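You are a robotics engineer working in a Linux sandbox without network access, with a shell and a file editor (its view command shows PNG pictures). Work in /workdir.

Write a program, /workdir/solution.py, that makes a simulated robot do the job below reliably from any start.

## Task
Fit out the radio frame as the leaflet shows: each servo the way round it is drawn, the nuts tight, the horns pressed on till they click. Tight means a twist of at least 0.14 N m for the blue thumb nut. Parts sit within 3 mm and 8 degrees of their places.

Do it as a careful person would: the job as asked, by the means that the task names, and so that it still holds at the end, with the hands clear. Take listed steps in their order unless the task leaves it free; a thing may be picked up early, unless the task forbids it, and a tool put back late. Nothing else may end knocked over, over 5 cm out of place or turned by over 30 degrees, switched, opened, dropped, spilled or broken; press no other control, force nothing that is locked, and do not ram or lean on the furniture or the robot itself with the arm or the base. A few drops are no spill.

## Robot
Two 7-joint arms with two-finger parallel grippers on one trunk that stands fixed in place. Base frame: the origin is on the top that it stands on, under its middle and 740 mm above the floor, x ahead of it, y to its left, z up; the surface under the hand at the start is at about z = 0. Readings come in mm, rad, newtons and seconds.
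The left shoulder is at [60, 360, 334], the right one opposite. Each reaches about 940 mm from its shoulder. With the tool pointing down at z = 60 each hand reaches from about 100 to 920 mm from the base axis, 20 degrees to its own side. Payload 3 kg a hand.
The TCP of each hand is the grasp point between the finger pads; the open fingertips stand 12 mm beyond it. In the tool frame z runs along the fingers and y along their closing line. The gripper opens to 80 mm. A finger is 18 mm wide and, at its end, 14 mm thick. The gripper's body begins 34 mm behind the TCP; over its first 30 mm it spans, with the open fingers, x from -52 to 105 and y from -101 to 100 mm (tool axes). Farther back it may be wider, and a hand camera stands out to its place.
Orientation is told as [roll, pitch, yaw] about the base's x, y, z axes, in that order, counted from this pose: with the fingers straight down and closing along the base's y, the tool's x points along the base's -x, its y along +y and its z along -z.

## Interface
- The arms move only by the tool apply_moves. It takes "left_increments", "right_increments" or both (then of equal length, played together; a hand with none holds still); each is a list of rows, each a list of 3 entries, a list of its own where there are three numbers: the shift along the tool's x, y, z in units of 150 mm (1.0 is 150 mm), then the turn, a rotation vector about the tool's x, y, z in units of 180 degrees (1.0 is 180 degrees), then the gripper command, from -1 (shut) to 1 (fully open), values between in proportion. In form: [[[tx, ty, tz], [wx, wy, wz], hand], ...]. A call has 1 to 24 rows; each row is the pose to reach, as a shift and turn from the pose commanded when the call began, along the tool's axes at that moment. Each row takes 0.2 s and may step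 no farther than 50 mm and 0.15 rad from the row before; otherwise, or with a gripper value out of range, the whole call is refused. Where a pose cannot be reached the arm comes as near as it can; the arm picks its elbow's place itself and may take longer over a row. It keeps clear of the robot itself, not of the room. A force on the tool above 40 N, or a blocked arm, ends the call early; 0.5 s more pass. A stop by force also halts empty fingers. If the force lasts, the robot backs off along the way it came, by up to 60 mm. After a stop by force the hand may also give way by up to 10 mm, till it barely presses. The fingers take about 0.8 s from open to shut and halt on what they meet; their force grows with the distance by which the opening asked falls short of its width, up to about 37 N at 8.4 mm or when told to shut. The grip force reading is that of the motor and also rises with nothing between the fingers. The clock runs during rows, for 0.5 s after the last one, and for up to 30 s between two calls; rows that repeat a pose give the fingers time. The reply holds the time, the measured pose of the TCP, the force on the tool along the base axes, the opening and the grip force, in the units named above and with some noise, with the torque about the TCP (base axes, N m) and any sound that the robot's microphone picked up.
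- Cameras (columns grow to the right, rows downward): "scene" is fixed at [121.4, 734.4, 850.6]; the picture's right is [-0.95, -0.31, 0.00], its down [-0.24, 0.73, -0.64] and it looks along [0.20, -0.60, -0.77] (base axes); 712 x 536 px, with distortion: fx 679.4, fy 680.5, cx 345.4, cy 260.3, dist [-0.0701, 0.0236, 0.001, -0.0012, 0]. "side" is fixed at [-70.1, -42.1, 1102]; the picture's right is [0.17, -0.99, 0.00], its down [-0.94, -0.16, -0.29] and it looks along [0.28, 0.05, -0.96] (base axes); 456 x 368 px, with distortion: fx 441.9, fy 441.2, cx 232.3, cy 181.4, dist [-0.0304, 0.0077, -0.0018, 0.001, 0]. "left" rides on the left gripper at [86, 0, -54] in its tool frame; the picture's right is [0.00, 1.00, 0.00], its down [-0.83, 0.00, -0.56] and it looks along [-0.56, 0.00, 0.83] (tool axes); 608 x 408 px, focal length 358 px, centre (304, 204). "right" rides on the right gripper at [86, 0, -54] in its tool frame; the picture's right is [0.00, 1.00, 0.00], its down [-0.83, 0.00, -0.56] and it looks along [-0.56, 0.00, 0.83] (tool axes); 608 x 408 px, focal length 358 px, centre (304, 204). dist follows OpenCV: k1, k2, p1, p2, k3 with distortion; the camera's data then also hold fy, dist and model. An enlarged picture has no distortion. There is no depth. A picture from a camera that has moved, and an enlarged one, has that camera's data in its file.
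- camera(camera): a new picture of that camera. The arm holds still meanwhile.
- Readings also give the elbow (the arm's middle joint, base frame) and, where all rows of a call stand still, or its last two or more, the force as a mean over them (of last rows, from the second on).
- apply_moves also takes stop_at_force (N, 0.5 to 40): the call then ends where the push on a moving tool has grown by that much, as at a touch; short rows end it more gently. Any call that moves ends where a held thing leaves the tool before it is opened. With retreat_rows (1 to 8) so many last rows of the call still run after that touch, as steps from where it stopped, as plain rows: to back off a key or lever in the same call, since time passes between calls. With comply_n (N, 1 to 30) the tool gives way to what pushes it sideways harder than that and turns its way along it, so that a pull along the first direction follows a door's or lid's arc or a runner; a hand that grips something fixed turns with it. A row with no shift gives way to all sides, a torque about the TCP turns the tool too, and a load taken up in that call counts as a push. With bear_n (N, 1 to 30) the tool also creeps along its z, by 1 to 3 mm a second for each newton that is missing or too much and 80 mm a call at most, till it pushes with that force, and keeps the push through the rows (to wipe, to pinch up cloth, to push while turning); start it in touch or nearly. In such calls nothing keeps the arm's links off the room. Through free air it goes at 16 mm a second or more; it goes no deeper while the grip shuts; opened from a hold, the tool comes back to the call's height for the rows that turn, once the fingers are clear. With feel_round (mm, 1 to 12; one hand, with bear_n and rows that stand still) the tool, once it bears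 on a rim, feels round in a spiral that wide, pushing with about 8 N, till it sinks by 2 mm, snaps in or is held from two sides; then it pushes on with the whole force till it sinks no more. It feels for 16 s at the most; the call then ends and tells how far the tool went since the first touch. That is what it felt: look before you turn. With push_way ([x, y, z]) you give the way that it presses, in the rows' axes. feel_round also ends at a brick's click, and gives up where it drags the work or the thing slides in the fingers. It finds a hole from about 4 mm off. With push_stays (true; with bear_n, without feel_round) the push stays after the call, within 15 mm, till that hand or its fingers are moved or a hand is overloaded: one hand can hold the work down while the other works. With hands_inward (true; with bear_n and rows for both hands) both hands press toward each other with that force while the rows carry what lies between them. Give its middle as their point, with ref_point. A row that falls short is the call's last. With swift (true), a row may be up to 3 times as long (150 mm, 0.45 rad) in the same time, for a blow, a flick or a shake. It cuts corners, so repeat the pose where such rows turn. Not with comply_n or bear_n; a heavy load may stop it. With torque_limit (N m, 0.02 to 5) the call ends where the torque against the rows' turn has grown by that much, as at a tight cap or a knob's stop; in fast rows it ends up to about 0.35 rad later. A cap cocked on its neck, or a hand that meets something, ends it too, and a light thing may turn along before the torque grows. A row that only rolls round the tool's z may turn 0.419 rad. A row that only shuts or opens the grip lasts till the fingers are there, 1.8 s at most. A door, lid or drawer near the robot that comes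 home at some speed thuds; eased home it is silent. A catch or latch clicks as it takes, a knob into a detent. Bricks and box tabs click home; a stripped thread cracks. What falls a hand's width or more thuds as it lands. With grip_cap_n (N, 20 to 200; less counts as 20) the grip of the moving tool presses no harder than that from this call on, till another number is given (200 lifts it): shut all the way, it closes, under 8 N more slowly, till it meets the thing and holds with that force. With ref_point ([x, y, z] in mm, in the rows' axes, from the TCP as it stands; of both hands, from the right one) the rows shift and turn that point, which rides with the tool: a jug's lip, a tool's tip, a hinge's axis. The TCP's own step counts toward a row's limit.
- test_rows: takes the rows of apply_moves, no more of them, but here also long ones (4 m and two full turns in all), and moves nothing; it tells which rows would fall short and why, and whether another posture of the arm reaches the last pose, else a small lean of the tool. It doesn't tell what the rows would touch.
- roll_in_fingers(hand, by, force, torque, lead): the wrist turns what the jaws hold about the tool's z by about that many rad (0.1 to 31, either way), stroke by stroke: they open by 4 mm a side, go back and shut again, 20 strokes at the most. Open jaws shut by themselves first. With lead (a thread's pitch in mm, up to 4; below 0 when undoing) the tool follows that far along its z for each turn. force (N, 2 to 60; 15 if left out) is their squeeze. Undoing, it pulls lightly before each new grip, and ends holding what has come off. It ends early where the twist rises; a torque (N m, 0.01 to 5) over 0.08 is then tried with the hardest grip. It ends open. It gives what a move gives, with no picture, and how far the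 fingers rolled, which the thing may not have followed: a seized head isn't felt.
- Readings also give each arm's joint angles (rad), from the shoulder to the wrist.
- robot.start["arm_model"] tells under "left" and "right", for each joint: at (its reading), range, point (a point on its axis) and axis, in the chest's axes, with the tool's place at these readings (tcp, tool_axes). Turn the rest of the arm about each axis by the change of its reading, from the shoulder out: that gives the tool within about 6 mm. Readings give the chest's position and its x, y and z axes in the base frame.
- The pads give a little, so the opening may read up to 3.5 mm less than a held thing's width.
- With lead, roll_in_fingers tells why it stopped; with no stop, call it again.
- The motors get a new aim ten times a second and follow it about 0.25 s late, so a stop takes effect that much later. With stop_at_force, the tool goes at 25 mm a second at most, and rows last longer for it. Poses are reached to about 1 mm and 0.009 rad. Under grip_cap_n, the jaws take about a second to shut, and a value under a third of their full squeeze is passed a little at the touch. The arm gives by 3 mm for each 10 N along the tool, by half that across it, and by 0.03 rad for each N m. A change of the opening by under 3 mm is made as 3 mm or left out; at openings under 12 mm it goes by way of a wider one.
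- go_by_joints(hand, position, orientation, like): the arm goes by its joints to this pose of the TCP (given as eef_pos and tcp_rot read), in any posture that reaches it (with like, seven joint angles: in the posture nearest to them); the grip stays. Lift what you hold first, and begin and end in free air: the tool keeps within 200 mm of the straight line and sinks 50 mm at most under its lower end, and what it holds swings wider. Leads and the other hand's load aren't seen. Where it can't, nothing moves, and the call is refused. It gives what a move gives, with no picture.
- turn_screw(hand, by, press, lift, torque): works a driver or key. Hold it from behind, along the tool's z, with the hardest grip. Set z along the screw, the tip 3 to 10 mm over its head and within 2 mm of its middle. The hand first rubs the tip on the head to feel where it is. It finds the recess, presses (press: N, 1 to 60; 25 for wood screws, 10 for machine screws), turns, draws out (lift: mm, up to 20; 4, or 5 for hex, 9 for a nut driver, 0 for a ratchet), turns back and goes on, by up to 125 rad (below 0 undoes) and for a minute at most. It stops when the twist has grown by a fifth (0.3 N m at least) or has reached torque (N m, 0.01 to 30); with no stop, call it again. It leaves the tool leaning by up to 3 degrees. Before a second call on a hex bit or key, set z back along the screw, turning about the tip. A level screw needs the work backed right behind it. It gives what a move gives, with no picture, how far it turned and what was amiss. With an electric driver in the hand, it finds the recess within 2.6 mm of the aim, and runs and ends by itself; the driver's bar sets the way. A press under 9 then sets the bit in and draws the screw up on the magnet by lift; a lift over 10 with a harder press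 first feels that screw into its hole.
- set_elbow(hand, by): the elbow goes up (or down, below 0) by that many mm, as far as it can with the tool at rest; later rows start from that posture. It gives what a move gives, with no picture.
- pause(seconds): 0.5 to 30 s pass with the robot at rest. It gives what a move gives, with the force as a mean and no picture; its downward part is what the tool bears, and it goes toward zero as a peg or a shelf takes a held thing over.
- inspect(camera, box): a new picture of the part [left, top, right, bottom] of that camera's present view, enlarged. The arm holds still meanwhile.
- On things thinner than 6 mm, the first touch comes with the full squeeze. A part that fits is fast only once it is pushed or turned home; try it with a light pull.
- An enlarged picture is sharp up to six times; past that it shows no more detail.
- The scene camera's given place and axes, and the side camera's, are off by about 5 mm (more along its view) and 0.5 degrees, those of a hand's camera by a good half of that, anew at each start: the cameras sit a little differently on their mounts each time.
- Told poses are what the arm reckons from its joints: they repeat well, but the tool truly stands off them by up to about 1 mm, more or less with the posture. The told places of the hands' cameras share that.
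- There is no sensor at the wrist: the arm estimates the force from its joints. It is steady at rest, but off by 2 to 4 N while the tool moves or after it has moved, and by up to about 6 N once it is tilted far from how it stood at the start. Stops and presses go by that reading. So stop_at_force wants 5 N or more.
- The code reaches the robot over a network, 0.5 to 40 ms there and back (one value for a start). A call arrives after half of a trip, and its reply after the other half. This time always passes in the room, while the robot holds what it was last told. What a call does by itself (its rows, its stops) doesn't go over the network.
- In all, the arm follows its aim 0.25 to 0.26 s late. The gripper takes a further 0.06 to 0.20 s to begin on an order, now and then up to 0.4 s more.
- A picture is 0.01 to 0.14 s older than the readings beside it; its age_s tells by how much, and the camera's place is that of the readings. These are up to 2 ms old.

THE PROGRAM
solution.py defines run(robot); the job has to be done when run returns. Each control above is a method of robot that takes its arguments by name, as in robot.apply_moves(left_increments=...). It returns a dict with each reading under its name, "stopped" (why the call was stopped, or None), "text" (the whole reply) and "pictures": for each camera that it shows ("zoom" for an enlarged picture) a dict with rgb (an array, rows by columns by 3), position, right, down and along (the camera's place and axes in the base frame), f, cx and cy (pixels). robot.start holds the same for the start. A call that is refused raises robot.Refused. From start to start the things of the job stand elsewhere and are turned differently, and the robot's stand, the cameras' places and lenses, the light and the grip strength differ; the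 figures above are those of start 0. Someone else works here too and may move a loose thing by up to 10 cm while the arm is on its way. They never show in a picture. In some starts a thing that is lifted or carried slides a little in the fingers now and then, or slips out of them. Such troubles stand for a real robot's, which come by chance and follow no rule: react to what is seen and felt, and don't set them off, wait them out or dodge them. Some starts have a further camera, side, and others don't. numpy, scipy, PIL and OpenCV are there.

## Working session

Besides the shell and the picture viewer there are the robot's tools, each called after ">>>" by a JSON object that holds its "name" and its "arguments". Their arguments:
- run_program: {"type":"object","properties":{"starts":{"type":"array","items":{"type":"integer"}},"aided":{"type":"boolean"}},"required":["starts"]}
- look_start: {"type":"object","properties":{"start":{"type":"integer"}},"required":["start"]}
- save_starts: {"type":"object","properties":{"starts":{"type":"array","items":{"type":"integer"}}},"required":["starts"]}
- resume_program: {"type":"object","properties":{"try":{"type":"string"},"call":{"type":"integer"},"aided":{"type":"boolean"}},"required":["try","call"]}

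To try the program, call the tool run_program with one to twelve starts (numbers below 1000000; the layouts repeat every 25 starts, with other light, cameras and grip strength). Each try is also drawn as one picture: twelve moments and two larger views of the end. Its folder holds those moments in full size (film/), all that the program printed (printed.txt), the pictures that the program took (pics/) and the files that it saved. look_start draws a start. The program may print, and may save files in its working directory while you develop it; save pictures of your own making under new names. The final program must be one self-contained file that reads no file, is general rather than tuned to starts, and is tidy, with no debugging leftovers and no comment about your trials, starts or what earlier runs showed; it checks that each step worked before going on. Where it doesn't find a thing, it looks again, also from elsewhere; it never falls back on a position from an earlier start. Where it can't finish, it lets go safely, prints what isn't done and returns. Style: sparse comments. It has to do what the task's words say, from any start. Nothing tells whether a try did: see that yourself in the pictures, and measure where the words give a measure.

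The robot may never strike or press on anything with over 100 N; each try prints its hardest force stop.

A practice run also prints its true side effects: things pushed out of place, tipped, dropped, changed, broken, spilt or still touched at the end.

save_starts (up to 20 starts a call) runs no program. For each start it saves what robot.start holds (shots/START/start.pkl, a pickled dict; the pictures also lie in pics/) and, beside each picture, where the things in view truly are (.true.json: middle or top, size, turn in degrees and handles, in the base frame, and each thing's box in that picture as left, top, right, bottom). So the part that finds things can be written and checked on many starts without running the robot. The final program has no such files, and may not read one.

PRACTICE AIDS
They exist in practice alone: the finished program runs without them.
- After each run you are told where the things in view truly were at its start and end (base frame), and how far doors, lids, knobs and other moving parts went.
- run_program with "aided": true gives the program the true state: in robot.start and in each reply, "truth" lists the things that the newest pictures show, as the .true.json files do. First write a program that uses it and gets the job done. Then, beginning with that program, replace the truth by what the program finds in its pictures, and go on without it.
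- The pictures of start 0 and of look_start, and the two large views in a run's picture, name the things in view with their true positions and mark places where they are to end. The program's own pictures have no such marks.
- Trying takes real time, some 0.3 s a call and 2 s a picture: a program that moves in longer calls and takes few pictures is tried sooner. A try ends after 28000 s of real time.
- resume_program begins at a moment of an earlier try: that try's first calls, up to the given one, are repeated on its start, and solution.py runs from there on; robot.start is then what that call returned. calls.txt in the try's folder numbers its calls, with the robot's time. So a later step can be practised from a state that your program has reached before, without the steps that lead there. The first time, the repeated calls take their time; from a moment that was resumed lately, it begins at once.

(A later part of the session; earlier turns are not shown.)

```bash
cd /workdir && cat src/e_rig.py src/f_bench.py
```

```text
# ---------------------------------------------------------------- the robot

PARKED = np.array([0, -1.12, 0, 2.82, 0, 1.44, 0])
READY = np.array([0, -.6, 0, 2.65, 0, 1.09, 0])
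NO_LOAD = np.zeros((0, 4))


def shortest_path(nodes, clear):
    """Joins the first posture to the second by way of the others, testing only the steps that matter."""
    length = norm((nodes[:, None] - nodes) * (1, 1.5, 1, 1, .5, .5, .3)) + .25
    length[1, 1] = 0
    queue, reached = [(0., 0., [0])], set()
    while queue:
        _, gone, path = heapq.heappop(queue)
        last = path[-1]
        if last in reached or (last and not clear(*nodes[path[-2:]])):
            continue
        if last == 1:
            return nodes[path]
        reached.add(last)
        for k in set(range(len(nodes))) - reached:
            heapq.heappush(queue, (gone + length[last, k] + length[k, 1], gone + length[last, k], path + [k]))
    return None


class Rig:
    """Both arms and their cameras, with planned moves that keep clear of given solids."""

    def __init__(self, robot):
        self.robot, self.now = robot, robot.start
        chest = np.array(self.now['chest position'], float)
        self.arms = {hand: Arm(self.now['arm_model'][hand], chest) for hand in HANDS}
        self.lens = {hand: self.now['pictures'][hand] for hand in HANDS}
        self.camera = {hand: inv(self.tool(hand)) @ camera_pose(self.lens[hand]) for hand in HANDS}
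        self.aim = {hand: self.tool(hand) for hand in HANDS}
        self.white = {hand: np.ones(3) for hand in HANDS}
        self.opening = {hand: 80. for hand in HANDS}
        self.load = {hand: NO_LOAD for hand in HANDS}
        self.parked = {hand: PARKED for hand in HANDS}
        self.active, self.sounds, self.chance = None, '', np.random.default_rng(0)
        self.body = [post(0, 0, 54, (0, 42)), block((-115, 69), (-26, 26), (72, 116)),
                     block((-200, 22), (-30, 30), (0, 900))]
        for x, y, z in (arm.shoulder for arm in self.arms.values()):
            self.body += [post(x, y, 80, (0, 25)), post(x, y, 68, (0, z)),
                          block((x - 155, x + 10), (y - 95, y + 95), (0, 110))]

    def call(self, name, **arguments):
        try:
            reply = getattr(self.robot, name)(**arguments)
        except self.robot.Refused as refusal:
            raise Trouble(f'{name} was refused: {refusal}') from None
        if 'left_eef_pos' in reply:
            self.now = reply
        self.sounds += f" {reply.get('heard') or ''}".rstrip()
        return reply

    def tool(self, hand):
        R = Rotation.from_euler('xyz', self.now[hand + '_tcp_rot']).as_matrix()
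        return pose(R, self.now[hand + '_eef_pos']) @ DOWN

    def joints(self, hand):
        return np.array(self.now[hand + '_joint angles'], float)

    def gap(self, hand):
        return self.now[hand + '_finger_gap']

    def force(self, hand):
        return np.array(self.now[hand + '_ft_force'], float)

    # -- planning

    def hand_spheres(self, hand):
        return np.vstack([PALM, finger_spheres(self.gap(hand)), self.load[hand]])

    def arm_gap(self, hand, q, solids, twin_at):
        """Clearance of the links from the solids, and of the arm from the robot, for each posture."""
        arm, twin = self.arms[hand], self.arms[other(hand)]

        def spheres(arm, q):
            return np.concatenate([arm.link_centres(q), spread(arm.tool_poses(q), PALM)], 1)

        def between(a, ia, b, ib):
            gaps = norm(a[:, ia, None] - b[:, None, ib]) - radii[ia, None] - radii[ib]
            return gaps.min((1, 2))

        radii, part = np.r_[LINKS[:, 5], PALM[:, 3]], np.s_
        own, others = spheres(arm, q), spheres(twin, twin_at)
        return np.min([clearance(own[:, 4:18], radii[4:18], solids + self.body) - 8,
                       between(own, part[11:], own, part[:5]), between(own, part[-4:], own, part[9:15]) + 12,
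                       between(own, part[4:], others, part[:]) - 12], 0)

    def posture(self, hand, T, solids, near=None, pull=.12):
        """The least awkward clear posture for a pose, as (cost, joints), or None."""
        arm = self.arms[hand]
        q = arm.postures(T)
        strain = arm.strain(q)
        cost = strain + pull * norm(q - (self.joints(hand) if near is None else near))
        order = np.argsort(cost)
        order = order[strain[order] < 2.2]
        for some in (order[:1], order[1:25:2], order[25::3]):
            if len(some):
                clear = some[self.arm_gap(hand, q[some], solids, self.parked[other(hand)]) > 12]
                if len(clear):
                    return cost[clear[0]], q[clear[0]]
        return None

    def whole_gap(self, hand, q, solids, twin_at):
        T, spheres = self.arms[hand].tool_poses(q), self.hand_spheres(hand)
        return np.minimum(clearance(spread(T, spheres), spheres[:, 3], solids + self.body),
                          self.arm_gap(hand, q, solids, twin_at) + 6)

    def choose_parking(self, solids):
        for hand in HANDS:
            q = PARKED - np.outer(np.linspace(1.2, -.6, 10), np.eye(7)[0])
            self.parked[hand] = q[np.argmax(np.minimum(self.whole_gap(hand, q, solids, PARKED), 15).round())]
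        self.active = None

    def route(self, hand, goal, solids):
        """Postures that lead to the goal in straight, clear joint moves."""
        arm, start = self.arms[hand], self.joints(hand)

        def gaps(q):
            return self.whole_gap(hand, q, solids, self.joints(other(hand)))

        def clear(a, b):
            q = np.linspace(a, b, int(np.abs(a - b)[:6].max() / .03 + abs(a - b)[6] / .15) + 3)
            z = arm.tool_poses(q)[:, 2, 3]
            return z.min() > min(z[0], z[-1]) - 35 and gaps(q).min() > need

        need = min(14., gaps(np.array([start, goal])).min() - 3)
        vias = [start + share * (goal - start) + rise * np.array([0, -1, 0, -.3, 0, 1.3, 0])
                for share in (0, .25, .5, .75, 1) for rise in (.1, .25, .5)]
        chance, ready = self.chance, np.r_[READY[:6], goal[6]]
        for extra in (0, 40, 120):
            vias += list(chance.dirichlet((1, 1, 1), extra) @ (start, goal, ready) + chance.normal(0, .3, (extra, 7)))
            nodes = np.clip(vias, arm.limits[:, 0] + .08, arm.limits[:, 1] - .08)
            path = shortest_path(np.vstack([start, goal, nodes[gaps(nodes) > need + 4]]), clear)
            if path is not None:
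                return path
        raise Trouble(f'no clear way for the {hand} arm')

    # -- moving

    def hop(self, hand, q):
        T = self.arms[hand].tool_poses(q)[0]
        reply = self.call('go_by_joints', hand=hand, position=T[:3, 3].tolist(), like=q.tolist(),
                          orientation=Rotation.from_matrix((T @ DOWN)[:3, :3]).as_euler('xyz').tolist())
        self.aim[hand] = self.tool(hand) if reply['stopped'] else T
        if reply['stopped']:
            raise Trouble(reply['stopped'])

    def follow(self, hand, goal, solids):
        path = self.route(hand, goal, solids)
        for a, b in zip(path, path[1:]):
            for q in np.linspace(a, b, int(np.abs(a - b)[:6].max() / 1.2) + 2)[1:]:
                self.hop(hand, q)

    def park(self, hand, solids):
        if np.abs(self.parked[hand] - self.joints(hand)).max() > .1:
            self.follow(hand, self.parked[hand], solids)

    def travel(self, hand, goal, solids):
        """Takes an arm to a posture, with the other one parked out of its way."""
        if self.active != hand:
            self.park(other(hand), solids)
            self.active = hand
        self.follow(hand, goal, solids)

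    def rows(self, hand, steps, **options):
        """Plays poses given in the tool's present axes."""
        command = float(np.clip(self.opening[hand] / 40 - 1, -1, 1))
        rows = [[(T[:3, 3] / 150).tolist(), (rotvec(T) / np.pi).tolist(), command] for T in steps]
        reply = self.call('apply_moves', **{hand + '_increments': rows}, **options)
        if reply['stopped'] and 'as far along' in reply['stopped']:
            way = steps[-1][:3, 3]
            share = carry(inv(self.aim[hand]), self.tool(hand)[:3, 3]) @ way / max(way @ way, 1e-6)
            self.aim[hand] = self.aim[hand] @ twist(share * np.r_[way, rotvec(steps[-1])])
        elif reply['stopped'] or 'bear_n' in options or 'comply_n' in options:
            self.aim[hand] = self.tool(hand)
        else:
            self.aim[hand] = self.aim[hand] @ steps[-1]
        return reply

    def line(self, hand, goal, stride=20., **options):
        way = inv(self.aim[hand]) @ goal
        d = np.r_[way[:3, 3], rotvec(way)]
        n = int(np.clip(np.ceil(max(norm(d[:3]) / stride, norm(d[3:]) / .12)), 1, 24))
        return self.rows(hand, [twist(d * i / n) for i in range(1, n + 1)], **options)

    def grip(self, hand, opening, **options):
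        self.opening[hand] = opening
        self.rows(hand, [np.eye(4)] * 2, **options)
        return self.gap(hand)

    # -- seeing

    def look(self, hand, centre=None, width=None):
        """A picture from a hand's camera, enlarged to so many mm round a point if one is given."""
        tool = self.tool(hand)
        if centre is None:
            picture = self.call('camera', camera=hand)['pictures'][hand]
        else:
            whole = View(self.lens[hand], tool, self.camera[hand])
            centre = np.array(centre, float)
            size = whole.size * np.clip(width * whole.f / whole.depth(centre) / whole.size[1], 1 / 6, 1)
            corner = np.clip(whole.project(centre) - size / 2, 0, whole.size - size)
            picture = self.call('inspect', camera=hand, box=np.r_[corner, corner + size].tolist())['pictures']['zoom']
        fingers = [solid.moved(tool) for solid in finger_solids(self.gap(hand))]
        return View(picture, tool, self.camera[hand], fingers, self.white[hand])


# ---------------------------------------------------------------- finding things on the bench

FAR = 3000
TABLE = block((-FAR, FAR), (-FAR, FAR), (-100, 0))
CLUTTER = block((-FAR, FAR), (-FAR, FAR), (-100, 70))
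MAT = block((-140, 140), (-370, 370), (-30, 0))
BENCH_TOP = block((-340, 330), (-640, 660), (-30, 100))
PEG = [post(0, 0, 6, (-12, -.5))]
RACKS = [block((x - 5, x + 5), (-23, 23), (-12, -.5)) for x in (-55, 55)]
FRAME_SOLIDS = ([block((-50, 50), (-172, 165), (-40, 0)), block((-40, 40), (165, 226), (-40, 0)),
                 block((-27, 27), (RECEIVER_AT - 17, RECEIVER_AT + 17), (0, 6)),
                 block((-40, 40), (BATTERY_AT - 21, BATTERY_AT + 21), (0, 8)), post(0, WEIGHT_AT, 16, (0, 8))]
                + [post(x, y, 3, (0, 24)) for x, y in STUDS])


def surroundings(x, right, left):
    """The wall on the right, the next table on the left and the shelf above, as room to keep out of."""
    return [block((-FAR, FAR), (-FAR, right), (0, FAR)), block((-FAR, FAR), (left, FAR), (0, 120)),
            block((x, FAR), (-FAR, FAR), (700, FAR))]


class Part:
    def __init__(self, kind, T):
        self.kind, self.T, self.seat = kind, T, None

    @property
    def centre(self):
        return self.kind.centre(self.T)

    def solids(self):
        return self.kind.shape.placed(self.T)


class Bench:
    """What is known of the things in front of the robot, and the looks that find it out."""

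    def __init__(self, rig):
        self.rig = rig
        self.parts, self.stands, self.last_seen = [], [], []
        self.frame = self.mat = self.shaft_sides = None
        self.room = surroundings(300, -517, 520)
        self.leaflet = [block((450, FAR), (-FAR, FAR), (0, 130)), block((520, FAR), (-FAR, FAR), (0, 268))]
        self.whim = 0.

    def fixed(self, without=None):
        solids = [TABLE] + self.stands
        if self.frame is not None:
            solids += [MAT.moved(self.mat)] + [solid.moved(self.frame) for solid in FRAME_SOLIDS]
        return solids + [s for p in self.parts if p.seat is not None and p is not without for s in p.solids()]

    def loose(self, without=None):
        solids = self.room + self.leaflet + self.rig.body
        return solids + [s for p in self.parts if p.seat is None and p is not without for s in p.solids()]

    def bounds(self):
        """What the arms keep clear of on their way from place to place."""
        return [CLUTTER] + self.room + self.leaflet

    def screens(self, point, without=None, radius=90):
        return [s for s in self.fixed(without)[1:] + self.loose(without) if s.distance(point) < radius]

    def levels(self, point):
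        inset = -MAT.moved(self.mat @ shift(z=15)).distance(np.r_[point[:2], MAT_TOP])
        return [0.] * int(inset < 14) + [MAT_TOP, STAND_TOP, FRAME_TOP] * int(inset > -5)

    def go(self, hand, q):
        self.rig.travel(hand, q, self.bounds())

    def best_posture(self, choices):
        """Of (cost, hand, tool pose) choices the easiest one, as (hand, tool pose, joints)."""
        rig, best = self.rig, (np.inf,)
        choices = [(cost + .6 * (hand != rig.active) + self.whim * rig.chance.random(), hand, T)
                   for cost, hand, T in choices]
        for cost, hand, T in sorted(choices, key=lambda choice: choice[0]):
            spheres = rig.hand_spheres(hand)
            if cost < best[0] and clearance(carry(T, spheres[:, :3]), spheres[:, 3], self.bounds() + rig.body) > 16:
                found = rig.posture(hand, T, self.bounds())
                if found and cost + found[0] < best[0]:
                    best = (cost + found[0], hand, T, found[1])
        if len(best) == 1:
            raise Trouble('no arm gets there')
        return best[1:]

    def vantage(self, point, distance, slants, hands=HANDS, yaws=range(0, 360, 30), unlike=(), without=None):
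        """Brings a camera to look at a point, at one of the slants from the vertical; returns its hand."""
        choices, screens = [], [s for s in self.screens(point, without, 300) if s.distance(point) > 12]
        for hand, yaw, slant, farther in itertools.product(hands, yaws, slants, (0, 60)):
            T = turn_z(yaw * DEG) @ turn_y((CAMERA_SLANT - slant) * DEG) @ DOWN
            camera = T @ self.rig.camera[hand]
            eye = point - (distance + farther) * camera[:3, 2]
            apart_by = min([np.arccos(camera[:3, 2] @ view.T[:3, 2] - 1e-9) for view in unlike] + [np.pi]) / DEG
            if apart_by > 22:
                hidden = any(solid.hides(point[None], eye, 6)[0] for solid in screens)
                cost = .15 * slants.index(slant) + farther / 100 + 3 * hidden + 1.5 * ramp(apart_by, 45, 22)
                choices.append((cost, hand, shift(*eye - camera[:3, 3]) @ T))
        hand, _, q = self.best_posture(choices)
        self.go(hand, q)
        return hand

    # -- the mat, the frame and the leaflet

    def take_stock(self):
        self.rig.choose_parking(self.bounds())
        views = self.persist(self.overview)
        for hand in HANDS:
            self.persist(self.calibrate, hand)
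            for view in views[hand]:
                view.T = view.tool @ self.rig.camera[hand]
        self.spot_mat(views['left'] + views['right'], self.frame)
        self.persist(self.read_leaflet)
        self.search(KIT)

    def persist(self, step, *arguments):
        """Tries a look again, from other places, if it fails."""
        for whim in (0., 1., 2., 3.):
            self.whim = whim
            try:
                return step(*arguments)
            except Trouble as trouble:
                reason = trouble
            finally:
                self.whim = 0.
        raise reason

    def overview(self):
        rig, views = self.rig, {}
        for hand, side in (('right', -1), ('left', 1)):
            views[hand] = [rig.look(self.vantage(np.array([310., side * y, 0]), 430, (0, 12, 24), [hand],
                                                 range(-60, 61, 30))) for y in (310, 70)]
            white = np.float32(white_of(views[hand]))
            rig.white[hand] = rig.white[hand] * white
            for view in views[hand]:
                view.rgb, view.cache = view.rgb / white, {}
        frame = self.spot_frame(views['left'] + views['right'])
        self.spot_mat(views['left'] + views['right'], frame)
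        x, y = self.mat[:2, 3]
        self.frame, self.room = frame, surroundings(x + 10, y - 665, y + 665)
        self.leaflet = [solid.moved(shift(x - 300)) for solid in self.leaflet]
        rig.choose_parking(self.bounds())
        return views

    def spot_mat(self, views, frame):
        mats = [T for T in footprint(views, 'green', MAT_TOP) if apart(T, frame)[0] < 250]
        if not mats:
            raise Trouble('the mat is not to be seen')
        self.mat = mats[0] @ turn_z(np.pi * (mats[0][0, 0] < 0))

    def spot_frame(self, views):
        found = []
        for patch, way in itertools.product(footprint(views, 'wood', FRAME_TOP), (0, np.pi)):
            T = patch @ turn_z(way) @ shift(y=-27)
            view = max(views, key=lambda v: v.sees(carry(T, FRAME.edges[:, :3])).sum())
            poses = [T @ turn_z(angle * DEG) for angle in range(-8, 9, 2)]
            T = fit(FRAME, sweep(FRAME, np.zeros(3), poses, [view], 130, 3.)[0][1], [view], (6, 4, 2, 1.5), LEVEL)
            found.append((edge_share(FRAME, T, view), T))
        share, T = max(found, key=lambda entry: entry[0], default=(0, None))
        if share < .45:
            raise Trouble('the radio frame is not to be seen')
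        return T

    def move_frame(self, T):
        for part in self.parts:
            if part.seat is not None:
                part.T = T @ inv(self.frame) @ part.T
        self.frame = T

    def find_frame(self):
        self.move_frame(self.spot_frame([self.rig.look(self.vantage(self.frame[:3, 3], 400, (0, 12, 24)))]))

    def track_frame(self, views, screens=()):
        """Follows a small slide of the frame; returns its pose as this camera sees it."""
        screens = [*screens, *(s for p in self.parts if p.seat is not None for s in p.solids())]
        T = fit(FRAME, self.frame, views, (5, 3.5, 2, 1), LEVEL, screens=screens)
        seen = fit(FRAME, T, views, (1, .8, .6), (1, 1, .3, .002, .002, .002), screens=screens)
        if edge_share(FRAME, seen, views[0], screens) < .5:
            return None
        self.move_frame(shift(*T[:2, 3], FRAME_TOP) @ turn_z(heading(T)))
        return seen

    def calibrate(self, hand):
        rig, views = self.rig, []
        shoulder = rig.arms[hand].shoulder
        point = min(carry(self.frame, np.outer(np.arange(-80, 141, 20), Y)),
                    key=lambda p: abs(norm((p - shoulder)[:2]) - 430))
        outward = np.arctan2(*(point - shoulder)[1::-1]) / DEG
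        for yaw, slant in ((-90, 24), (0, 0), (0, 24), (0, 44), (90, 24)):
            self.vantage(point, 190, (slant, slant - 8, slant + 8), [hand], outward + yaw + np.array([0, -10, 10]))
            views.append(rig.look(hand))
        start = fit(FRAME, self.frame, views, (12, 8, 5), LEVEL)
        mount, T = calibrate(FRAME, start, views, (8, 5, 3, 2, 1, .8))
        if min(edge_share(FRAME, fit(FRAME, T, [view], (1,), LEVEL), view) for view in views) < .6:
            raise Trouble('the radio frame does not look as it should')
        rig.camera[hand], self.frame = mount, shift(*T[:2, 3], FRAME_TOP) @ turn_z(heading(T))

    def read_leaflet(self):
        """Finds the leaflet behind the mat, and from its plan view on which side each servo's shaft goes."""
        behind = self.mat @ shift(170, 0, -MAT_TOP)
        hand = self.vantage(carry(behind @ SHEET, (110, 0, 0)), 440, (44, 52, 36), yaws=(0, -15, 15))
        view = self.rig.look(hand)
        poses = [behind @ shift(0, y) @ turn_z(yaw * DEG) @ SHEET for y in range(-160, 161, 40) for yaw in range(-6, 7, 2)]
        fits = [fit(LEAFLET, T, [view], (10, 6, 4, 2), LEVEL)
                for _, T in sweep(LEAFLET, 150 * X, poses, [view], 50, 2.5)[:4]]
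        sheet = max(fits, key=lambda T: edge_share(LEAFLET, T, view))
        self.shaft_sides = shaft_sides(self.rig.look(hand, carry(sheet, PLAN_AT), 95), sheet)
        self.leaflet = [block((-2, 299), (-212, 212), (-130, 2)).moved(sheet)]

    # -- the loose parts

    def missing(self, kinds):
        return [kind for kind in kinds if sum(part.kind is kind for part in self.parts) < KIT[kind]]

    def forget(self, part, near):
        self.parts.remove(part)
        self.last_seen = [np.r_[near[:2], MAT_TOP]]

    def search(self, kinds):
        """Looks over the bench, and again from elsewhere, until all parts of these kinds are found."""
        near = carry(self.mat, [(-10, -300, 0), (0, -60, 0), (-110, 130, 0), (-10, 340, 0)])
        far = carry(self.mat, [(-120, 520, 0), (120, 520, 0), (-190, 0, 0), (110, -480, 0), (-110, -480, 0)])
        here = self.last_seen[0] if self.last_seen else self.rig.tool(self.rig.active)[:3, 3]
        near, far = (sorted(spots, key=lambda spot: norm(spot - here)) for spots in (near, far))
        looks = ([(spot, 330, (0, 12, 24), True) for spot in self.last_seen]
                 + [(spot, 420, (0, 12, 24), bool(self.last_seen)) for spot in near + far]
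                 + [(spot, 330, (34, 44, 24), True) for spot in self.last_seen + near + far])
        self.last_seen = []
        for spot, distance, slants, thorough in looks:
            if not self.missing(kinds):
                return
            try:
                self.scan(self.vantage(spot, distance, slants), distance, thorough)
            except Trouble:
                continue

    def scan(self, hand, distance, thorough):
        whole = self.rig.look(hand)
        frame = [solid.moved(self.frame) for solid in FRAME_SOLIDS]
        known = [solid for part in self.parts for solid in part.solids()]
        blobs = whole.blobs(distance, self.rig.body + self.leaflet + known + ([] if thorough else frame))
        for clue in ('red', 'blue', 'yellow', 'white', 'black'):
            kinds, misses = [kind for kind in KIT if kind.clue == clue], 0
            size = max(kind.radius for kind in kinds)
            for uv in blobs[clue]:
                spot = whole.on_level(uv, FRAME_TOP + 10)
                if min(solid.distance(spot) for solid in frame) > 11:
                    spot = whole.on_level(uv, 22)
                if misses > 2 + 2 * thorough or not self.missing(kinds):
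                    break
                if BENCH_TOP.moved(self.mat).distance(spot) > 0 or whole.covered(uv[None], known, 3.)[0]:
                    continue
                view = self.rig.look(hand, spot, 3.2 * size)
                view.screens += [solid for solid in known if solid.distance(spot) < 2 * size + 30]
                found = [(kind, *kind.recognise([view], spot, max(kind.radius, 16), self.levels(spot), (), tumbled))
                         for kind in kinds for tumbled in {False, thorough}]
                kind, T, score = max(found, key=lambda entry: entry[2])
                shown = view.sees(carry(T, kind.skin[:, :3])).mean()
                if score > .45 and shown > (.6 if thorough else .9) and self.missing([kind]):
                    self.parts.append(Part(kind, T))
                    known += self.parts[-1].solids()
                else:
                    misses += 1

    def measure(self, part, hands):
        """Fixes a part's pose from two sides."""
        kind, views = part.kind, []
        for _ in range(2):
            hand = self.vantage(part.centre, max(195, 160 + kind.radius), (34, 44, 24, 10), hands,
                                unlike=views, without=part)
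            views.append(self.rig.look(hand, part.centre, 2 * kind.radius + 36))
        levels, screens = self.levels(part.centre), self.screens(part.centre, part)
        T, score = kind.recognise(views, part.centre, 20, levels, screens)
        if score < .62:
            T, score = max((T, score), kind.recognise(views, part.centre, 20, levels, screens, True),
                           key=lambda entry: entry[1])
        if score < .42 or min(likeness(kind.shape, T, [view], screens) for view in views) < .3:
            self.forget(part, part.centre)
            raise Trouble(f'the {kind.name} is not where it was')
        part.T = T
        if abs(kind.bottom(T) - STAND_TOP) < .5:
            under = shift(*part.centre[:2], STAND_TOP) @ turn_z(heading(T))
            self.stands += [solid.moved(under) for solid in (PEG if kind.round else RACKS)]


def shaft_sides(view, sheet):
    """Reads the plan view: its nuts give the scale, its battery the nose, and its horns the shafts."""
    x, y = np.meshgrid(np.arange(-30, 30, .25), np.arange(-55, 55, .25), indexing='ij')
    grid = np.stack([x, y, 0 * x], -1) + PLAN_AT

    def colour(points):
        return sample(view.blurred(1), view.project(carry(sheet, points)))

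    picture = colour(grid)
    paper = np.median(picture.reshape(-1, 3), 0)
    hue, saturation = hue_and_saturation(picture * paper.mean() / paper)
    blue = np.uint8((np.abs(hue) > 145 * DEG) & (saturation > .15))
    count, _, stats, middles = cv2.connectedComponentsWithStats(cv2.morphologyEx(blue, cv2.MORPH_CLOSE, np.ones((3, 3))))
    largest = 1 + np.argsort(-stats[1:, cv2.CC_STAT_AREA])[:4]
    if count < 5 or stats[largest, cv2.CC_STAT_AREA].min() < 50:
        raise Trouble('the plan on the leaflet is not to be seen')
    nuts = grid[0, 0] + .25 * np.c_[middles[largest, ::-1], np.zeros(4)]
    middle = nuts.mean(0)
    scale = np.abs(nuts - middle).mean(0) / (*STUDS[-1], 1)

    def drawn(x, y):
        return colour(middle + scale * (np.array([x, y, 0]) + 3 * rot(2, np.arange(6))[:, :, 0])).mean(0)

    greenness = [end[1] / end[0] for end in (drawn(0, BATTERY_AT), drawn(0, -BATTERY_AT))]
    nose = 1 if greenness[0] > greenness[1] else -1
    light = {y: np.log(drawn(16 * nose, y * nose).sum() / drawn(-16 * nose, y * nose).sum()) for y in SLOTS}
    if abs(scale[0] / scale[1] - 1) > .2 or min(map(abs, light.values())) < .3:
        raise Trouble('the plan on the leaflet cannot be read')
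    return {y: int(np.sign(value)) for y, value in light.items()}
```

```bash
cd /workdir && sed -n 300,345p src/c_vision.py; cat src/g_plan.py src/h_job.py
```

```text
def fit(shape, T, views, reaches=(2.5, 1.5, .8, .5), play=FREE, axes=np.eye(3), screens=()):
    """Moves the shape onto the edges in the views; play is its freedom along and about the axes."""
    pivot = pose(axes, T[:3, 3])
    local, d, stiffness = inv(pivot) @ T, np.zeros(6), np.diag(1 / np.square(play))
    for reach in reaches:
        points, across, offsets, weights = (np.concatenate(c) for c in zip(
            *(match_edges(shape, T, view, reach, screens) for view in views)))
        ok = np.isfinite(offsets)
        if ok.sum() < 8:
            break
        lever, across = (points[ok] - T[:3, 3]) @ axes, across[ok] @ axes
        d += robust_step(np.c_[across, np.cross(lever, across)], offsets[ok], weights[ok], reach, stiffness, d)
        T = pivot @ twist(d) @ local
    return T


def edge_share(shape, T, view, screens=()):
    points, _, offsets, weights = match_edges(shape, T, view, .6, screens)
    if len(points) < 8:
        return 0.
    close = np.abs(np.nan_to_num(offsets, nan=9.)) < .22 + .5 * view.depth(points) / view.f
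    return float(weights @ close / weights.sum())


def paint_share(shape, T, view, screens=()):
    points, numbers, weights = shape.colours(carry(inv(T), view.eye))
    points = carry(T, points)
    weights = weights * view.sees(points, screens)
    rgb = sample(view.blurred(1.5), view.project(points))
    ink = ramp(rgb.sum(1) / (np.percentile(rgb.sum(1), 75) + 1), .85, .6)
    found = np.choose(numbers, [*tints(rgb).values(), ink])
    return float((weights @ found + 1e-3) / (weights.sum() + 1e-3))


def likeness(shape, T, views, screens=()):
    """How well the shape explains the views, from 0 to 1."""
    scores = [edge_share(shape, T, view, screens) * paint_share(shape, T, view, screens) for view in views]
    return float(np.mean(scores))


def sweep(shape, middle, poses, views, span, grain):
    """Slides the shape from each pose up to span mm over the views; returns (score, pose), best first."""
    centres = np.array([carry(T, middle) for T in poses])
    scores, lines = np.ones(len(poses)), []
    for view in views:
# ---------------------------------------------------------------- planning how to move a part

SPARE = 9.
CRUISE = 90.
MOVE_COST = 3.


def headroom(tool, low):
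    """The shift that lifts a tool, square to its closing line, from a low point to above the clutter."""
    way = unit(UP - tool[2, 1] * tool[:3, 1])
    return shift(*way * max(32., CRUISE - low) / way[2])


def crowding(tools, opening, fixed, loose):
    """The cost of coming down to each tool pose past the solids; infinite where the hand would touch."""
    spheres = np.vstack([PALM + (0, 0, 0, 1.5), finger_spheres(opening)])
    centres, cost = spread(tools, spheres), np.zeros(len(tools))
    for rise in (0, 14, 32, 55):
        alive = np.flatnonzero(np.isfinite(cost))
        if len(alive):
            tight, wide = (clearance(centres[alive] + rise * UP, spheres[:, 3], solids) for solids in (fixed, loose))
            cost[alive] = np.maximum(cost[alive], np.where(
                (tight > .6) & (wide > 2.5), .4 * ramp(tight, 4, 0) + ramp(wide, 14, 2), np.inf))
    return cost


class Stop:
    """A pose at which a part may be taken or left, and what each grasp costs there."""

    def __init__(self, bench, part, T, extra=0., fine=False):
        self.bench, self.part, self.kind, self.T = bench, part, part.kind, T
        nod, roll, plumb = np.moveaxis(T[2, :3] @ self.kind.grasps[..., :3, :3], -1, 0)
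        tilt = np.arccos(np.clip(-plumb, -1, 1))
        self.costs = extra + self.kind.costs / 2 + (tilt / (45 * DEG)) ** 2 * (3 if fine else .8) + fine * tilt
        self.costs[(tilt > 77 * DEG) | (nod < (-.3 if fine else -.72)) | (np.abs(roll) > .49)] = np.inf
        self.screened = False

    def screen(self):
        fixed, loose = self.bench.fixed(self.part), self.bench.loose(self.part)
        for width in np.unique(self.kind.widths):
            chosen = np.isfinite(self.costs) & (self.kind.widths == width)
            self.costs[chosen] += crowding(self.T @ self.kind.grasps[chosen], min(width + SPARE, 80), fixed, loose)
        self.screened = True

    def reach(self, hand, grasp):
        """The easiest way for a hand to make this grasp here, as (cost, tool pose, posture above it)."""
        rig, bounds, best = self.bench.rig, self.bench.bounds(), (np.inf, None, None)
        for turn in np.argsort(self.costs[:, grasp]):
            if self.costs[turn, grasp] >= best[0]:
                break
            tool = self.T @ self.kind.grasps[turn, grasp]
            down = rig.posture(hand, tool, [solid.moved(shift(z=-18)) for solid in bounds[:1]] + bounds[1:], READY, .05)
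            low = min(self.kind.bottom(self.T), tool[2, 3] - 20)
            above = down and rig.posture(hand, headroom(tool, low) @ tool, bounds, down[1], 1.5)
            if above and np.abs(above[1] - down[1]).max() < .55:
                cost = self.costs[turn, grasp] + down[0] + self.bench.whim * rig.chance.random()
                best = min(best, (cost, tool, above[1]), key=lambda entry: entry[0])
        return best


def staging_stops(bench, part):
    """Poses on free ground in which a part may be put down to be taken anew."""
    kind, solids = part.kind, bench.fixed(part)[1:] + bench.loose(part)
    solids = [solid for solid in solids if solid.T[2, 3] + solid.half[2] > MAT_TOP + 1]
    a, b = MAT.half[:2] - kind.radius - 8
    spots = carry(bench.mat, [(x, y, 0) for x in (-a, -a / 3, a / 3, a) for y in (-b, -260, -140, 0, 140, 260, b)])
    room = clearance(spots[:, None] + 12 * UP, np.array([kind.radius]), solids)
    reach = np.array([norm((spots - arm.shoulder)[:, :2]) for arm in bench.rig.arms.values()])
    extras = .3 * ramp(room, 60, 10) + np.abs(reach - 520).min(0) / 1000
    return [Stop(bench, part, kind.tidy(shift(z=MAT_TOP - kind.bottom(T)) @ T), extra + .4 * (T[2, 2] < .9))
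            for spot, extra in zip(spots[room > 12], extras[room > 12])
            if abs(carry(inv(bench.mat), spot)[1]) <= b + 1 for T in kind.attitudes(spot, kind.ups, 8)]


def cheapest_chain(costs, most):
    """The cheapest moves (from, to, column) that lead from row 0 of the costs to row 1."""
    arrival, trail, best = np.r_[0, np.full(len(costs) - 1, np.inf)].astype(np.float32), [], (np.inf, 0)
    while len(trail) < most and arrival.min() + MOVE_COST + costs[1].min() < best[0]:
        taken = arrival[:, None] + costs
        left = taken.min(0) + costs
        trail.append((taken, left))
        arrival = left.min(1) + MOVE_COST
        best = min(best, (arrival[1], len(trail)))
        arrival[:2] = np.inf
    chain, end = [], 1
    for taken, left in trail[:best[1]][::-1]:
        column = left[end].argmin()
        chain.insert(0, (taken[:, column].argmin(), end, column))
        end = chain[0][0]
    return best[0], chain


class Move:
    """One pick and place: the hand, its width of grip, and tool pose and posture at both ends."""

    def __init__(self, cost, hand, width, take, leave, target, final):
        self.cost, self.hand, self.width, self.target, self.final = cost, hand, width, target, final
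        (self.take_tool, self.take_posture), (self.leave_tool, self.leave_posture) = take, leave


def plan(bench, part, seat, most=5):
    """The first move of the cheapest way from a part's pose to its seat, or None.

    Costs start as guesses; only those on the chain that is cheapest so far are worked out.
    """
    stops = [Stop(bench, part, part.T), Stop(bench, part, bench.frame @ seat, fine=True)]
    stops += staging_stops(bench, part) if most > 1 else []
    count, known = len(part.kind.widths), {}
    costs = np.float32([np.tile(stop.costs.min(0), 2) + .5 for stop in stops])
    guessed = np.ones(costs.shape, bool)
    turned = part.kind.grasps[0, :, :3, :3].reshape(count, 9)
    for _ in range(3000):
        total, chain = cheapest_chain(costs, most)
        if not chain:
            return None
        doubtful = [(row, column) for *rows, column in chain for row in rows if guessed[row, column]]
        if not doubtful:
            start, end, column = chain[0]
            return Move(total, HANDS[column // count], part.kind.widths[column % count],
                        known[start, column], known[end, column], stops[end].T, end == 1)
        unscreened = {row for row, _ in doubtful if not stops[row].screened}
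        for row in unscreened:
            stops[row].screen()
            costs[row] = np.tile(stops[row].costs.min(0), 2) + .5 + bench.whim / 2
        for row, column in [] if unscreened else doubtful:
            side, grasp = divmod(column, count)
            cost, *known[row, column] = stops[row].reach(HANDS[side], grasp)
            alike = np.flatnonzero(turned @ turned[grasp] > 2.9) + side * count
            costs[row, alike] += guessed[row, alike] * np.clip(cost - costs[row, column], 0, 3)
            costs[row, column], guessed[row, column] = cost, False
        costs[[not stop.screened for stop in stops]] += .01
    return None


# ---------------------------------------------------------------- the job

NUT_LOOSE, NUT_TIGHT, PITCH = 15.5, 10.1, .8
HORN_LOOSE, HORN_HEIGHT = 14.1, 9.
STROKE, STROKE_START = 4.6, 1.5
TIGHT_TORQUE = .17


class Job:
    def __init__(self, robot):
        self.rig = Rig(robot)
        self.bench = Bench(self.rig)
        self.carried = None

    def steps(self):
        """The leaflet's steps in order, as a kind of part and its seat on the frame."""
        sides = self.bench.shaft_sides
        return ([(SERVO, shift(0, y, -SERVO.entry) @ turn_z(np.pi * (sides[y] < 0))) for y in SLOTS]
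                + [(BAR, shift(x, 0, 2.4) @ turn_z(np.pi / 2)) for x in (-27, 27)]
                + [(NUT, shift(x, y, NUT_LOOSE)) for x, y in STUDS]
                + [(HORN, shift(SHAFT_AT * sides[y], y, HORN_LOOSE)) for y in SLOTS]
                + [(RECEIVER, shift(y=RECEIVER_AT)), (BATTERY, shift(y=BATTERY_AT)), (WEIGHT, shift(y=WEIGHT_AT))])

    def run(self):
        left = [kind.name for kind, count in KIT.items() for _ in range(count)]
        try:
            self.draw_back()
            self.bench.take_stock()
            for kind, seat in self.steps():
                self.install(kind, seat)
                left.remove(kind.name)
            print('The radio frame is fitted out.')
        except Trouble as trouble:
            print(f'Not done: {", ".join(left)} ({trouble}).')
        try:
            for hand in HANDS:
                self.rig.park(hand, self.bench.bounds())
        except Trouble as trouble:
            print(f'The arms are not parked ({trouble}).')

    def draw_back(self):
        for hand in HANDS:
            x, _, z = self.rig.tool(hand)[:3, 3]
            self.rig.line(hand, shift(z=max(320 - z, 0)) @ self.rig.aim[hand], 40)
            self.rig.line(hand, shift(x=min(430 - x, 0)) @ self.rig.aim[hand], 40)

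    def install(self, kind, seat):
        bench, part, failures = self.bench, None, 0
        for _ in range(24):
            bench.whim = min(.4 * failures, 1.5)
            try:
                if part not in bench.parts:
                    part = self.choose(kind, seat)
                bench.measure(part, HANDS)
                if not self.sits(part, seat):
                    move = plan(bench, part, seat, 1)
                    move = move if move and move.cost < 8 else plan(bench, part, seat)
                    if move is None:
                        raise Trouble(f'no hand can bring the {kind.name} to its place')
                    self.pick(part, move)
                    self.put(part, move, seat)
                    if not move.final:
                        continue
                if kind is NUT:
                    self.tighten(part, seat)
                elif kind is HORN:
                    self.press(part)
                part.seat = seat
                return
            except Trouble as trouble:
                failures += 1
                self.recover()
                if failures == 9:
                    raise trouble
        raise Trouble(f'the {kind.name} does not get to its place')

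    def choose(self, kind, seat):
        bench = self.bench
        bench.search([kind])
        parts = [part for part in bench.parts if part.kind is kind and part.seat is None]
        if not parts:
            raise Trouble(f'no {kind.name} is to be found')
        return min(parts, key=lambda part: getattr(plan(bench, part, seat, 1), 'cost', 99) - 200 * (
            norm(part.centre - carry(bench.frame @ seat, kind.middle)) < 20))

    def sits(self, part, seat):
        home = self.bench.frame @ seat
        if part.kind is NUT:
            home = shift(z=np.clip(part.T[2, 3] - home[2, 3], NUT_TIGHT - NUT_LOOSE, 1)) @ home
        return part.kind.mismatch(part.T, home) < 2.2

    # -- picking and placing

    def close_look(self, hand, kind, T):
        return self.rig.look(hand, kind.centre(T), min(2 * kind.radius + 24, 999 if kind is BAR else 100))

    def sight(self, hand, part, play=LEVEL):
        """The part's pose as it shows from where the hand is; it has to be about where it is thought to be."""
        kind, view = part.kind, self.close_look(hand, part.kind, part.T)
        screens = self.bench.screens(part.centre, part)
        T = fit(kind.shape, part.T, [view], (3, 2, 1.2, .8, .5), play, screens=screens)
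        if likeness(kind.shape, T, [view], screens) < .35 or kind.mismatch(T, part.T) > 3.5:
            raise Trouble(f'the {kind.name} has moved')
        return T

    def lower(self, hand, goal, stride=5., force=7):
        """Moves gently to a pose; returns by how much a touch made it stop short."""
        self.rig.line(hand, goal, stride, stop_at_force=force)
        return self.rig.tool(hand)[2, 3] - goal[2, 3]

    def check_grip(self, move, kind):
        if not -4 < self.rig.gap(move.hand) - move.width < 2:
            raise Trouble(f'the {kind.name} is not in the fingers')

    def pick(self, part, move):
        rig, hand, kind = self.rig, move.hand, part.kind
        self.bench.go(hand, move.take_posture)
        T = self.sight(hand, part)
        tool, part.T = T @ inv(part.T) @ move.take_tool, T
        above = headroom(tool, min(kind.bottom(T), tool[2, 3] - 20)) @ tool
        rig.opening[hand] = min(move.width + SPARE, 80)
        rig.line(hand, above)
        if self.lower(hand, tool) > 2.5:
            raise Trouble(f'the fingers met something beside the {kind.name}')
        rig.grip(hand, 0)
        self.carried = (part, move, rig.tool(hand))
        self.check_grip(move, kind)
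        self.held = inv(rig.tool(hand)) @ part.T
        skin = kind.skin[::len(kind.skin) // 40]
        rig.load[hand] = np.c_[carry(self.held, skin[:, :3]), skin[:, 3] + 2]
        if rig.line(hand, above, 5, stop_at_force=14)['stopped']:
            raise Trouble(f'the {kind.name} does not come free')
        self.check_grip(move, kind)

    def sight_load(self, part, hand):
        """Finds how the part sits in the fingers now; it may have slid between them."""
        kind, tool = part.kind, self.rig.tool(hand)
        view, axes = self.close_look(hand, kind, tool @ self.held), tool[:3, :3]

        def from_start(slide):
            T = fit(kind.shape, tool @ slide @ self.held, [view], (2.5, 1.5, 1, .7, .5), (3, 1, 3, .005, .1, .01), axes)
            return edge_share(kind.shape, T, view), T

        share, T = from_start(np.eye(4))
        if share < .62:
            slides = [shift(x, 0, z + 7) @ turn_y(angle) @ shift(z=-7)
                      for x in (-4, 0, 4) for z in (0, 4, 8) for angle in (-.3, -.12, 0, .12, .3)]
            share, T = max((share + .08, T), *map(from_start, slides), key=lambda entry: entry[0])
        if share < .4:
            raise Trouble(f'the {kind.name} sits awry in the fingers')
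        if abs(rotvec(inv(tool) @ T @ inv(self.held))[1]) < .8 / kind.radius:
            T = fit(kind.shape, shift(*kind.centre(T) - kind.centre(tool @ self.held)) @ tool @ self.held, [view],
                    (1, .7, .5), (1, 1, .03, .002, 2e-4, .01), axes)
        self.held = kind.twin(inv(tool) @ T, self.held)
        return view

    def sight_seat(self, part, hand, seat, close):
        bench, load = self.bench, part.kind.shape.placed(self.rig.tool(hand) @ self.held)
        seen = bench.track_frame([self.rig.look(hand), close], load)
        if seen is None:
            return None
        home = pose((bench.frame @ seat)[:3, :3], carry(seen, seat[:3, 3] + part.kind.entry * UP) - part.kind.entry * UP)
        if part.kind is HORN:
            servo = min((p for p in bench.parts if p.kind is SERVO), key=lambda p: norm(p.centre - home[:3, 3]))
            T = fit(SERVO.shape, seen @ servo.seat, [close], (1.2, .8, .5), (1, 1, .02, 2e-4, 2e-4, .01),
                    screens=load + bench.screens(servo.centre, servo))
            home[:2, 3] = carry(T, SHAFT_AT * X + 43 * Z)[:2]
        return home

    def put(self, part, move, seat):
        rig, hand, kind = self.rig, move.hand, part.kind
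        self.bench.go(hand, move.leave_posture)
        self.check_grip(move, kind)
        rig.sounds = ''
        if move.final:
            self.insert(part, move, seat)
        else:
            self.sight_load(part, hand)
            goal = kind.twin(move.target, move.leave_tool @ self.held) @ inv(self.held)
            self.approach(part, move, goal, 12)
            if self.lower(hand, shift(z=-3) @ goal, 2, 6) > 6:
                raise Trouble(f'the {kind.name} came down on something')
        self.let_go(part, move)
        if move.final:
            part.T = self.sight(hand, part, (1, 1, 1, .02, .02, .02))
            if not self.sits(part, seat):
                raise Trouble(f'the {kind.name} does not sit in its place')

    def approach(self, part, move, goal, height):
        rig, hand = self.rig, move.hand
        if not np.isfinite(crowding(shift(z=1.5)[None] @ goal, min(move.width + SPARE - 2, 80),
                                    self.bench.fixed(part), [])[0]):
            raise Trouble(f'the {part.kind.name} has slid too far in the fingers')
        rig.line(hand, shift(z=max(rig.aim[hand][2, 3] - goal[2, 3], height)) @ goal)
        if self.lower(hand, shift(z=height) @ goal) > 2.5:
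            raise Trouble(f'something is in the way of the {part.kind.name}')

    def insert(self, part, move, seat):
        rig, bench, hand, kind = self.rig, self.bench, move.hand, part.kind
        like, enough = move.leave_tool @ self.held, min(kind.entry / 2, 2.2)
        self.sight_load(part, hand)
        for _ in range(3):
            self.approach(part, move, kind.twin(bench.frame @ seat, like) @ inv(self.held), kind.entry + 9)
            home = self.sight_seat(part, hand, seat, self.sight_load(part, hand))
            if home is None:
                self.frame_in_doubt = True
                raise Trouble('the radio frame has moved')
            goal = kind.twin(home, like) @ inv(self.held)
            self.lower(hand, shift(z=kind.entry + 2) @ goal, 1)
            if self.lower(hand, shift(z=-2) @ goal, 1.2, 6) - 2 > enough:
                rig.rows(hand, [np.eye(4)] * 2, bear_n=8, feel_round=2.5, push_way=(-goal[2, :3]).tolist())
                self.lower(hand, shift(z=goal[2, 3] - 2 - rig.aim[hand][2, 3]) @ rig.aim[hand], 1.2, 6)
            self.check_grip(move, kind)
            if rig.tool(hand)[2, 3] - goal[2, 3] < enough:
                return
        raise Trouble(f'the {kind.name} does not go in')

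    def let_go(self, part, move):
        part.T = self.rig.tool(move.hand) @ self.held
        self.rig.grip(move.hand, min(move.width + SPARE - 1, 80))
        self.carried, self.rig.load[move.hand] = None, NO_LOAD
        self.rise(move.hand)

    def rise(self, hand):
        """Lifts an empty hand clear of everything and opens it."""
        rig = self.rig
        if rig.aim[hand][2, 3] < CRUISE + 15:
            rig.line(hand, headroom(rig.aim[hand], rig.aim[hand][2, 3] - 35) @ rig.aim[hand], 12)
        if rig.opening[hand] < 80:
            rig.grip(hand, 80)

    def recover(self):
        """Gets the hand empty and clear after a failed step."""
        rig, bench, hand = self.rig, self.bench, self.rig.active
        if self.carried:
            (part, move, origin), self.carried = self.carried, None
            if rig.gap(hand) < 4:
                bench.forget(part, rig.tool(hand)[:3, 3])
            elif apart(rig.tool(hand), origin)[0] > 3:
                rig.line(hand, headroom(rig.aim[hand], part.kind.bottom(rig.aim[hand] @ self.held)) @ rig.aim[hand], 8)
                bench.go(hand, move.take_posture)
                self.lower(hand, part.T @ inv(self.held), 3, 6)
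            rig.grip(hand, min(rig.gap(hand) + SPARE, 80))
            rig.load[hand] = NO_LOAD
        self.rise(hand)

    # -- fastening

    def stand_over(self, part, height, opening, roll=None):
        """Brings a plumb hand above a round part; returns it with its tool pose at that height on the part."""
        bench = self.bench
        tools = np.array([shift(*part.T[:3, 3] + height * UP) @ turn_z(yaw * DEG) @ DOWN for yaw in range(0, 360, 30)])
        costs = crowding(tools, opening, bench.fixed(part), bench.loose(part))
        hand, above, q = bench.best_posture([(cost, hand, shift(z=40) @ tool)
                                             for cost, tool in zip(costs, tools) for hand in HANDS if cost < np.inf])
        if roll is not None:
            above, q = above @ turn_z(q[6] - roll), np.r_[q[:6], roll]
        bench.go(hand, q)
        return hand, above

    def tighten(self, part, seat):
        """Spins a nut down with long strokes of the wrist, then pulls it up to its torque."""
        rig, grip_at, wide = self.rig, 16., 30.
        for _ in range(3):
            hand, above = self.stand_over(part, grip_at, wide, STROKE_START)
            part.T = self.sight(hand, part, (2, 2, .1, 2e-4, 2e-4, 2e-4))
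            tool = pose(above[:3, :3], part.T[:3, 3] + grip_at * UP)
            rig.opening[hand] = wide
            if self.lower(hand, tool, 3) > 2:
                raise Trouble('the fingers met something beside the thumb nut')
            feed = PITCH * STROKE / (2 * np.pi)
            for _ in range(min(int((part.T[2, 3] - FRAME_TOP - NUT_TIGHT - .3) / feed), 8)):
                rig.grip(hand, 0)
                self.roll(hand, STROKE, feed)
                rig.grip(hand, wide)
                self.roll(hand, -STROKE)
            reply = rig.call('roll_in_fingers', hand=hand, by=14, lead=PITCH, torque=TIGHT_TORQUE)
            rig.aim[hand] = rig.tool(hand)
            tight = 'torque' in (reply['stopped'] or '')
            part.T = shift(*rig.tool(hand)[:2, 3], FRAME_TOP + NUT_TIGHT)
            self.rise(hand)
            self.bench.track_frame([rig.look(hand)], part.solids())
            part.T = self.sight(hand, part, (2, 2, 2, 2e-4, 2e-4, 2e-4))
            if tight and self.sits(part, seat) and part.T[2, 3] < FRAME_TOP + NUT_TIGHT + 1.5:
                return
        raise Trouble('the thumb nut does not get tight')

    def roll(self, hand, angle, feed=0.):
        shares = np.linspace(0, 1, int(abs(angle) / .4) + 2)[1:]
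        reply = self.rig.rows(hand, [shift(z=feed * share) @ turn_z(angle * share) for share in shares])
        if reply['stopped']:
            self.rig.grip(hand, self.rig.gap(hand) + SPARE)
            raise Trouble(reply['stopped'])

    def press(self, part):
        """Presses a horn home with the shut fingertips."""
        rig = self.rig
        hand, above = self.stand_over(part, HORN_HEIGHT + FINGERTIP, 0)
        tool = pose(above[:3, :3], part.T[:3, 3] + (HORN_HEIGHT + FINGERTIP) * UP)
        rig.grip(hand, 0)
        self.lower(hand, shift(z=4) @ tool)
        self.lower(hand, shift(z=-10) @ tool, 1.2, 20)
        if 'snap' not in rig.sounds:
            rig.rows(hand, [np.eye(4)] * 8, bear_n=29)
        self.rise(hand)
        if 'snap' not in rig.sounds:
            raise Trouble('the servo horn did not click')


def run(robot):
    Job(robot).run()
```

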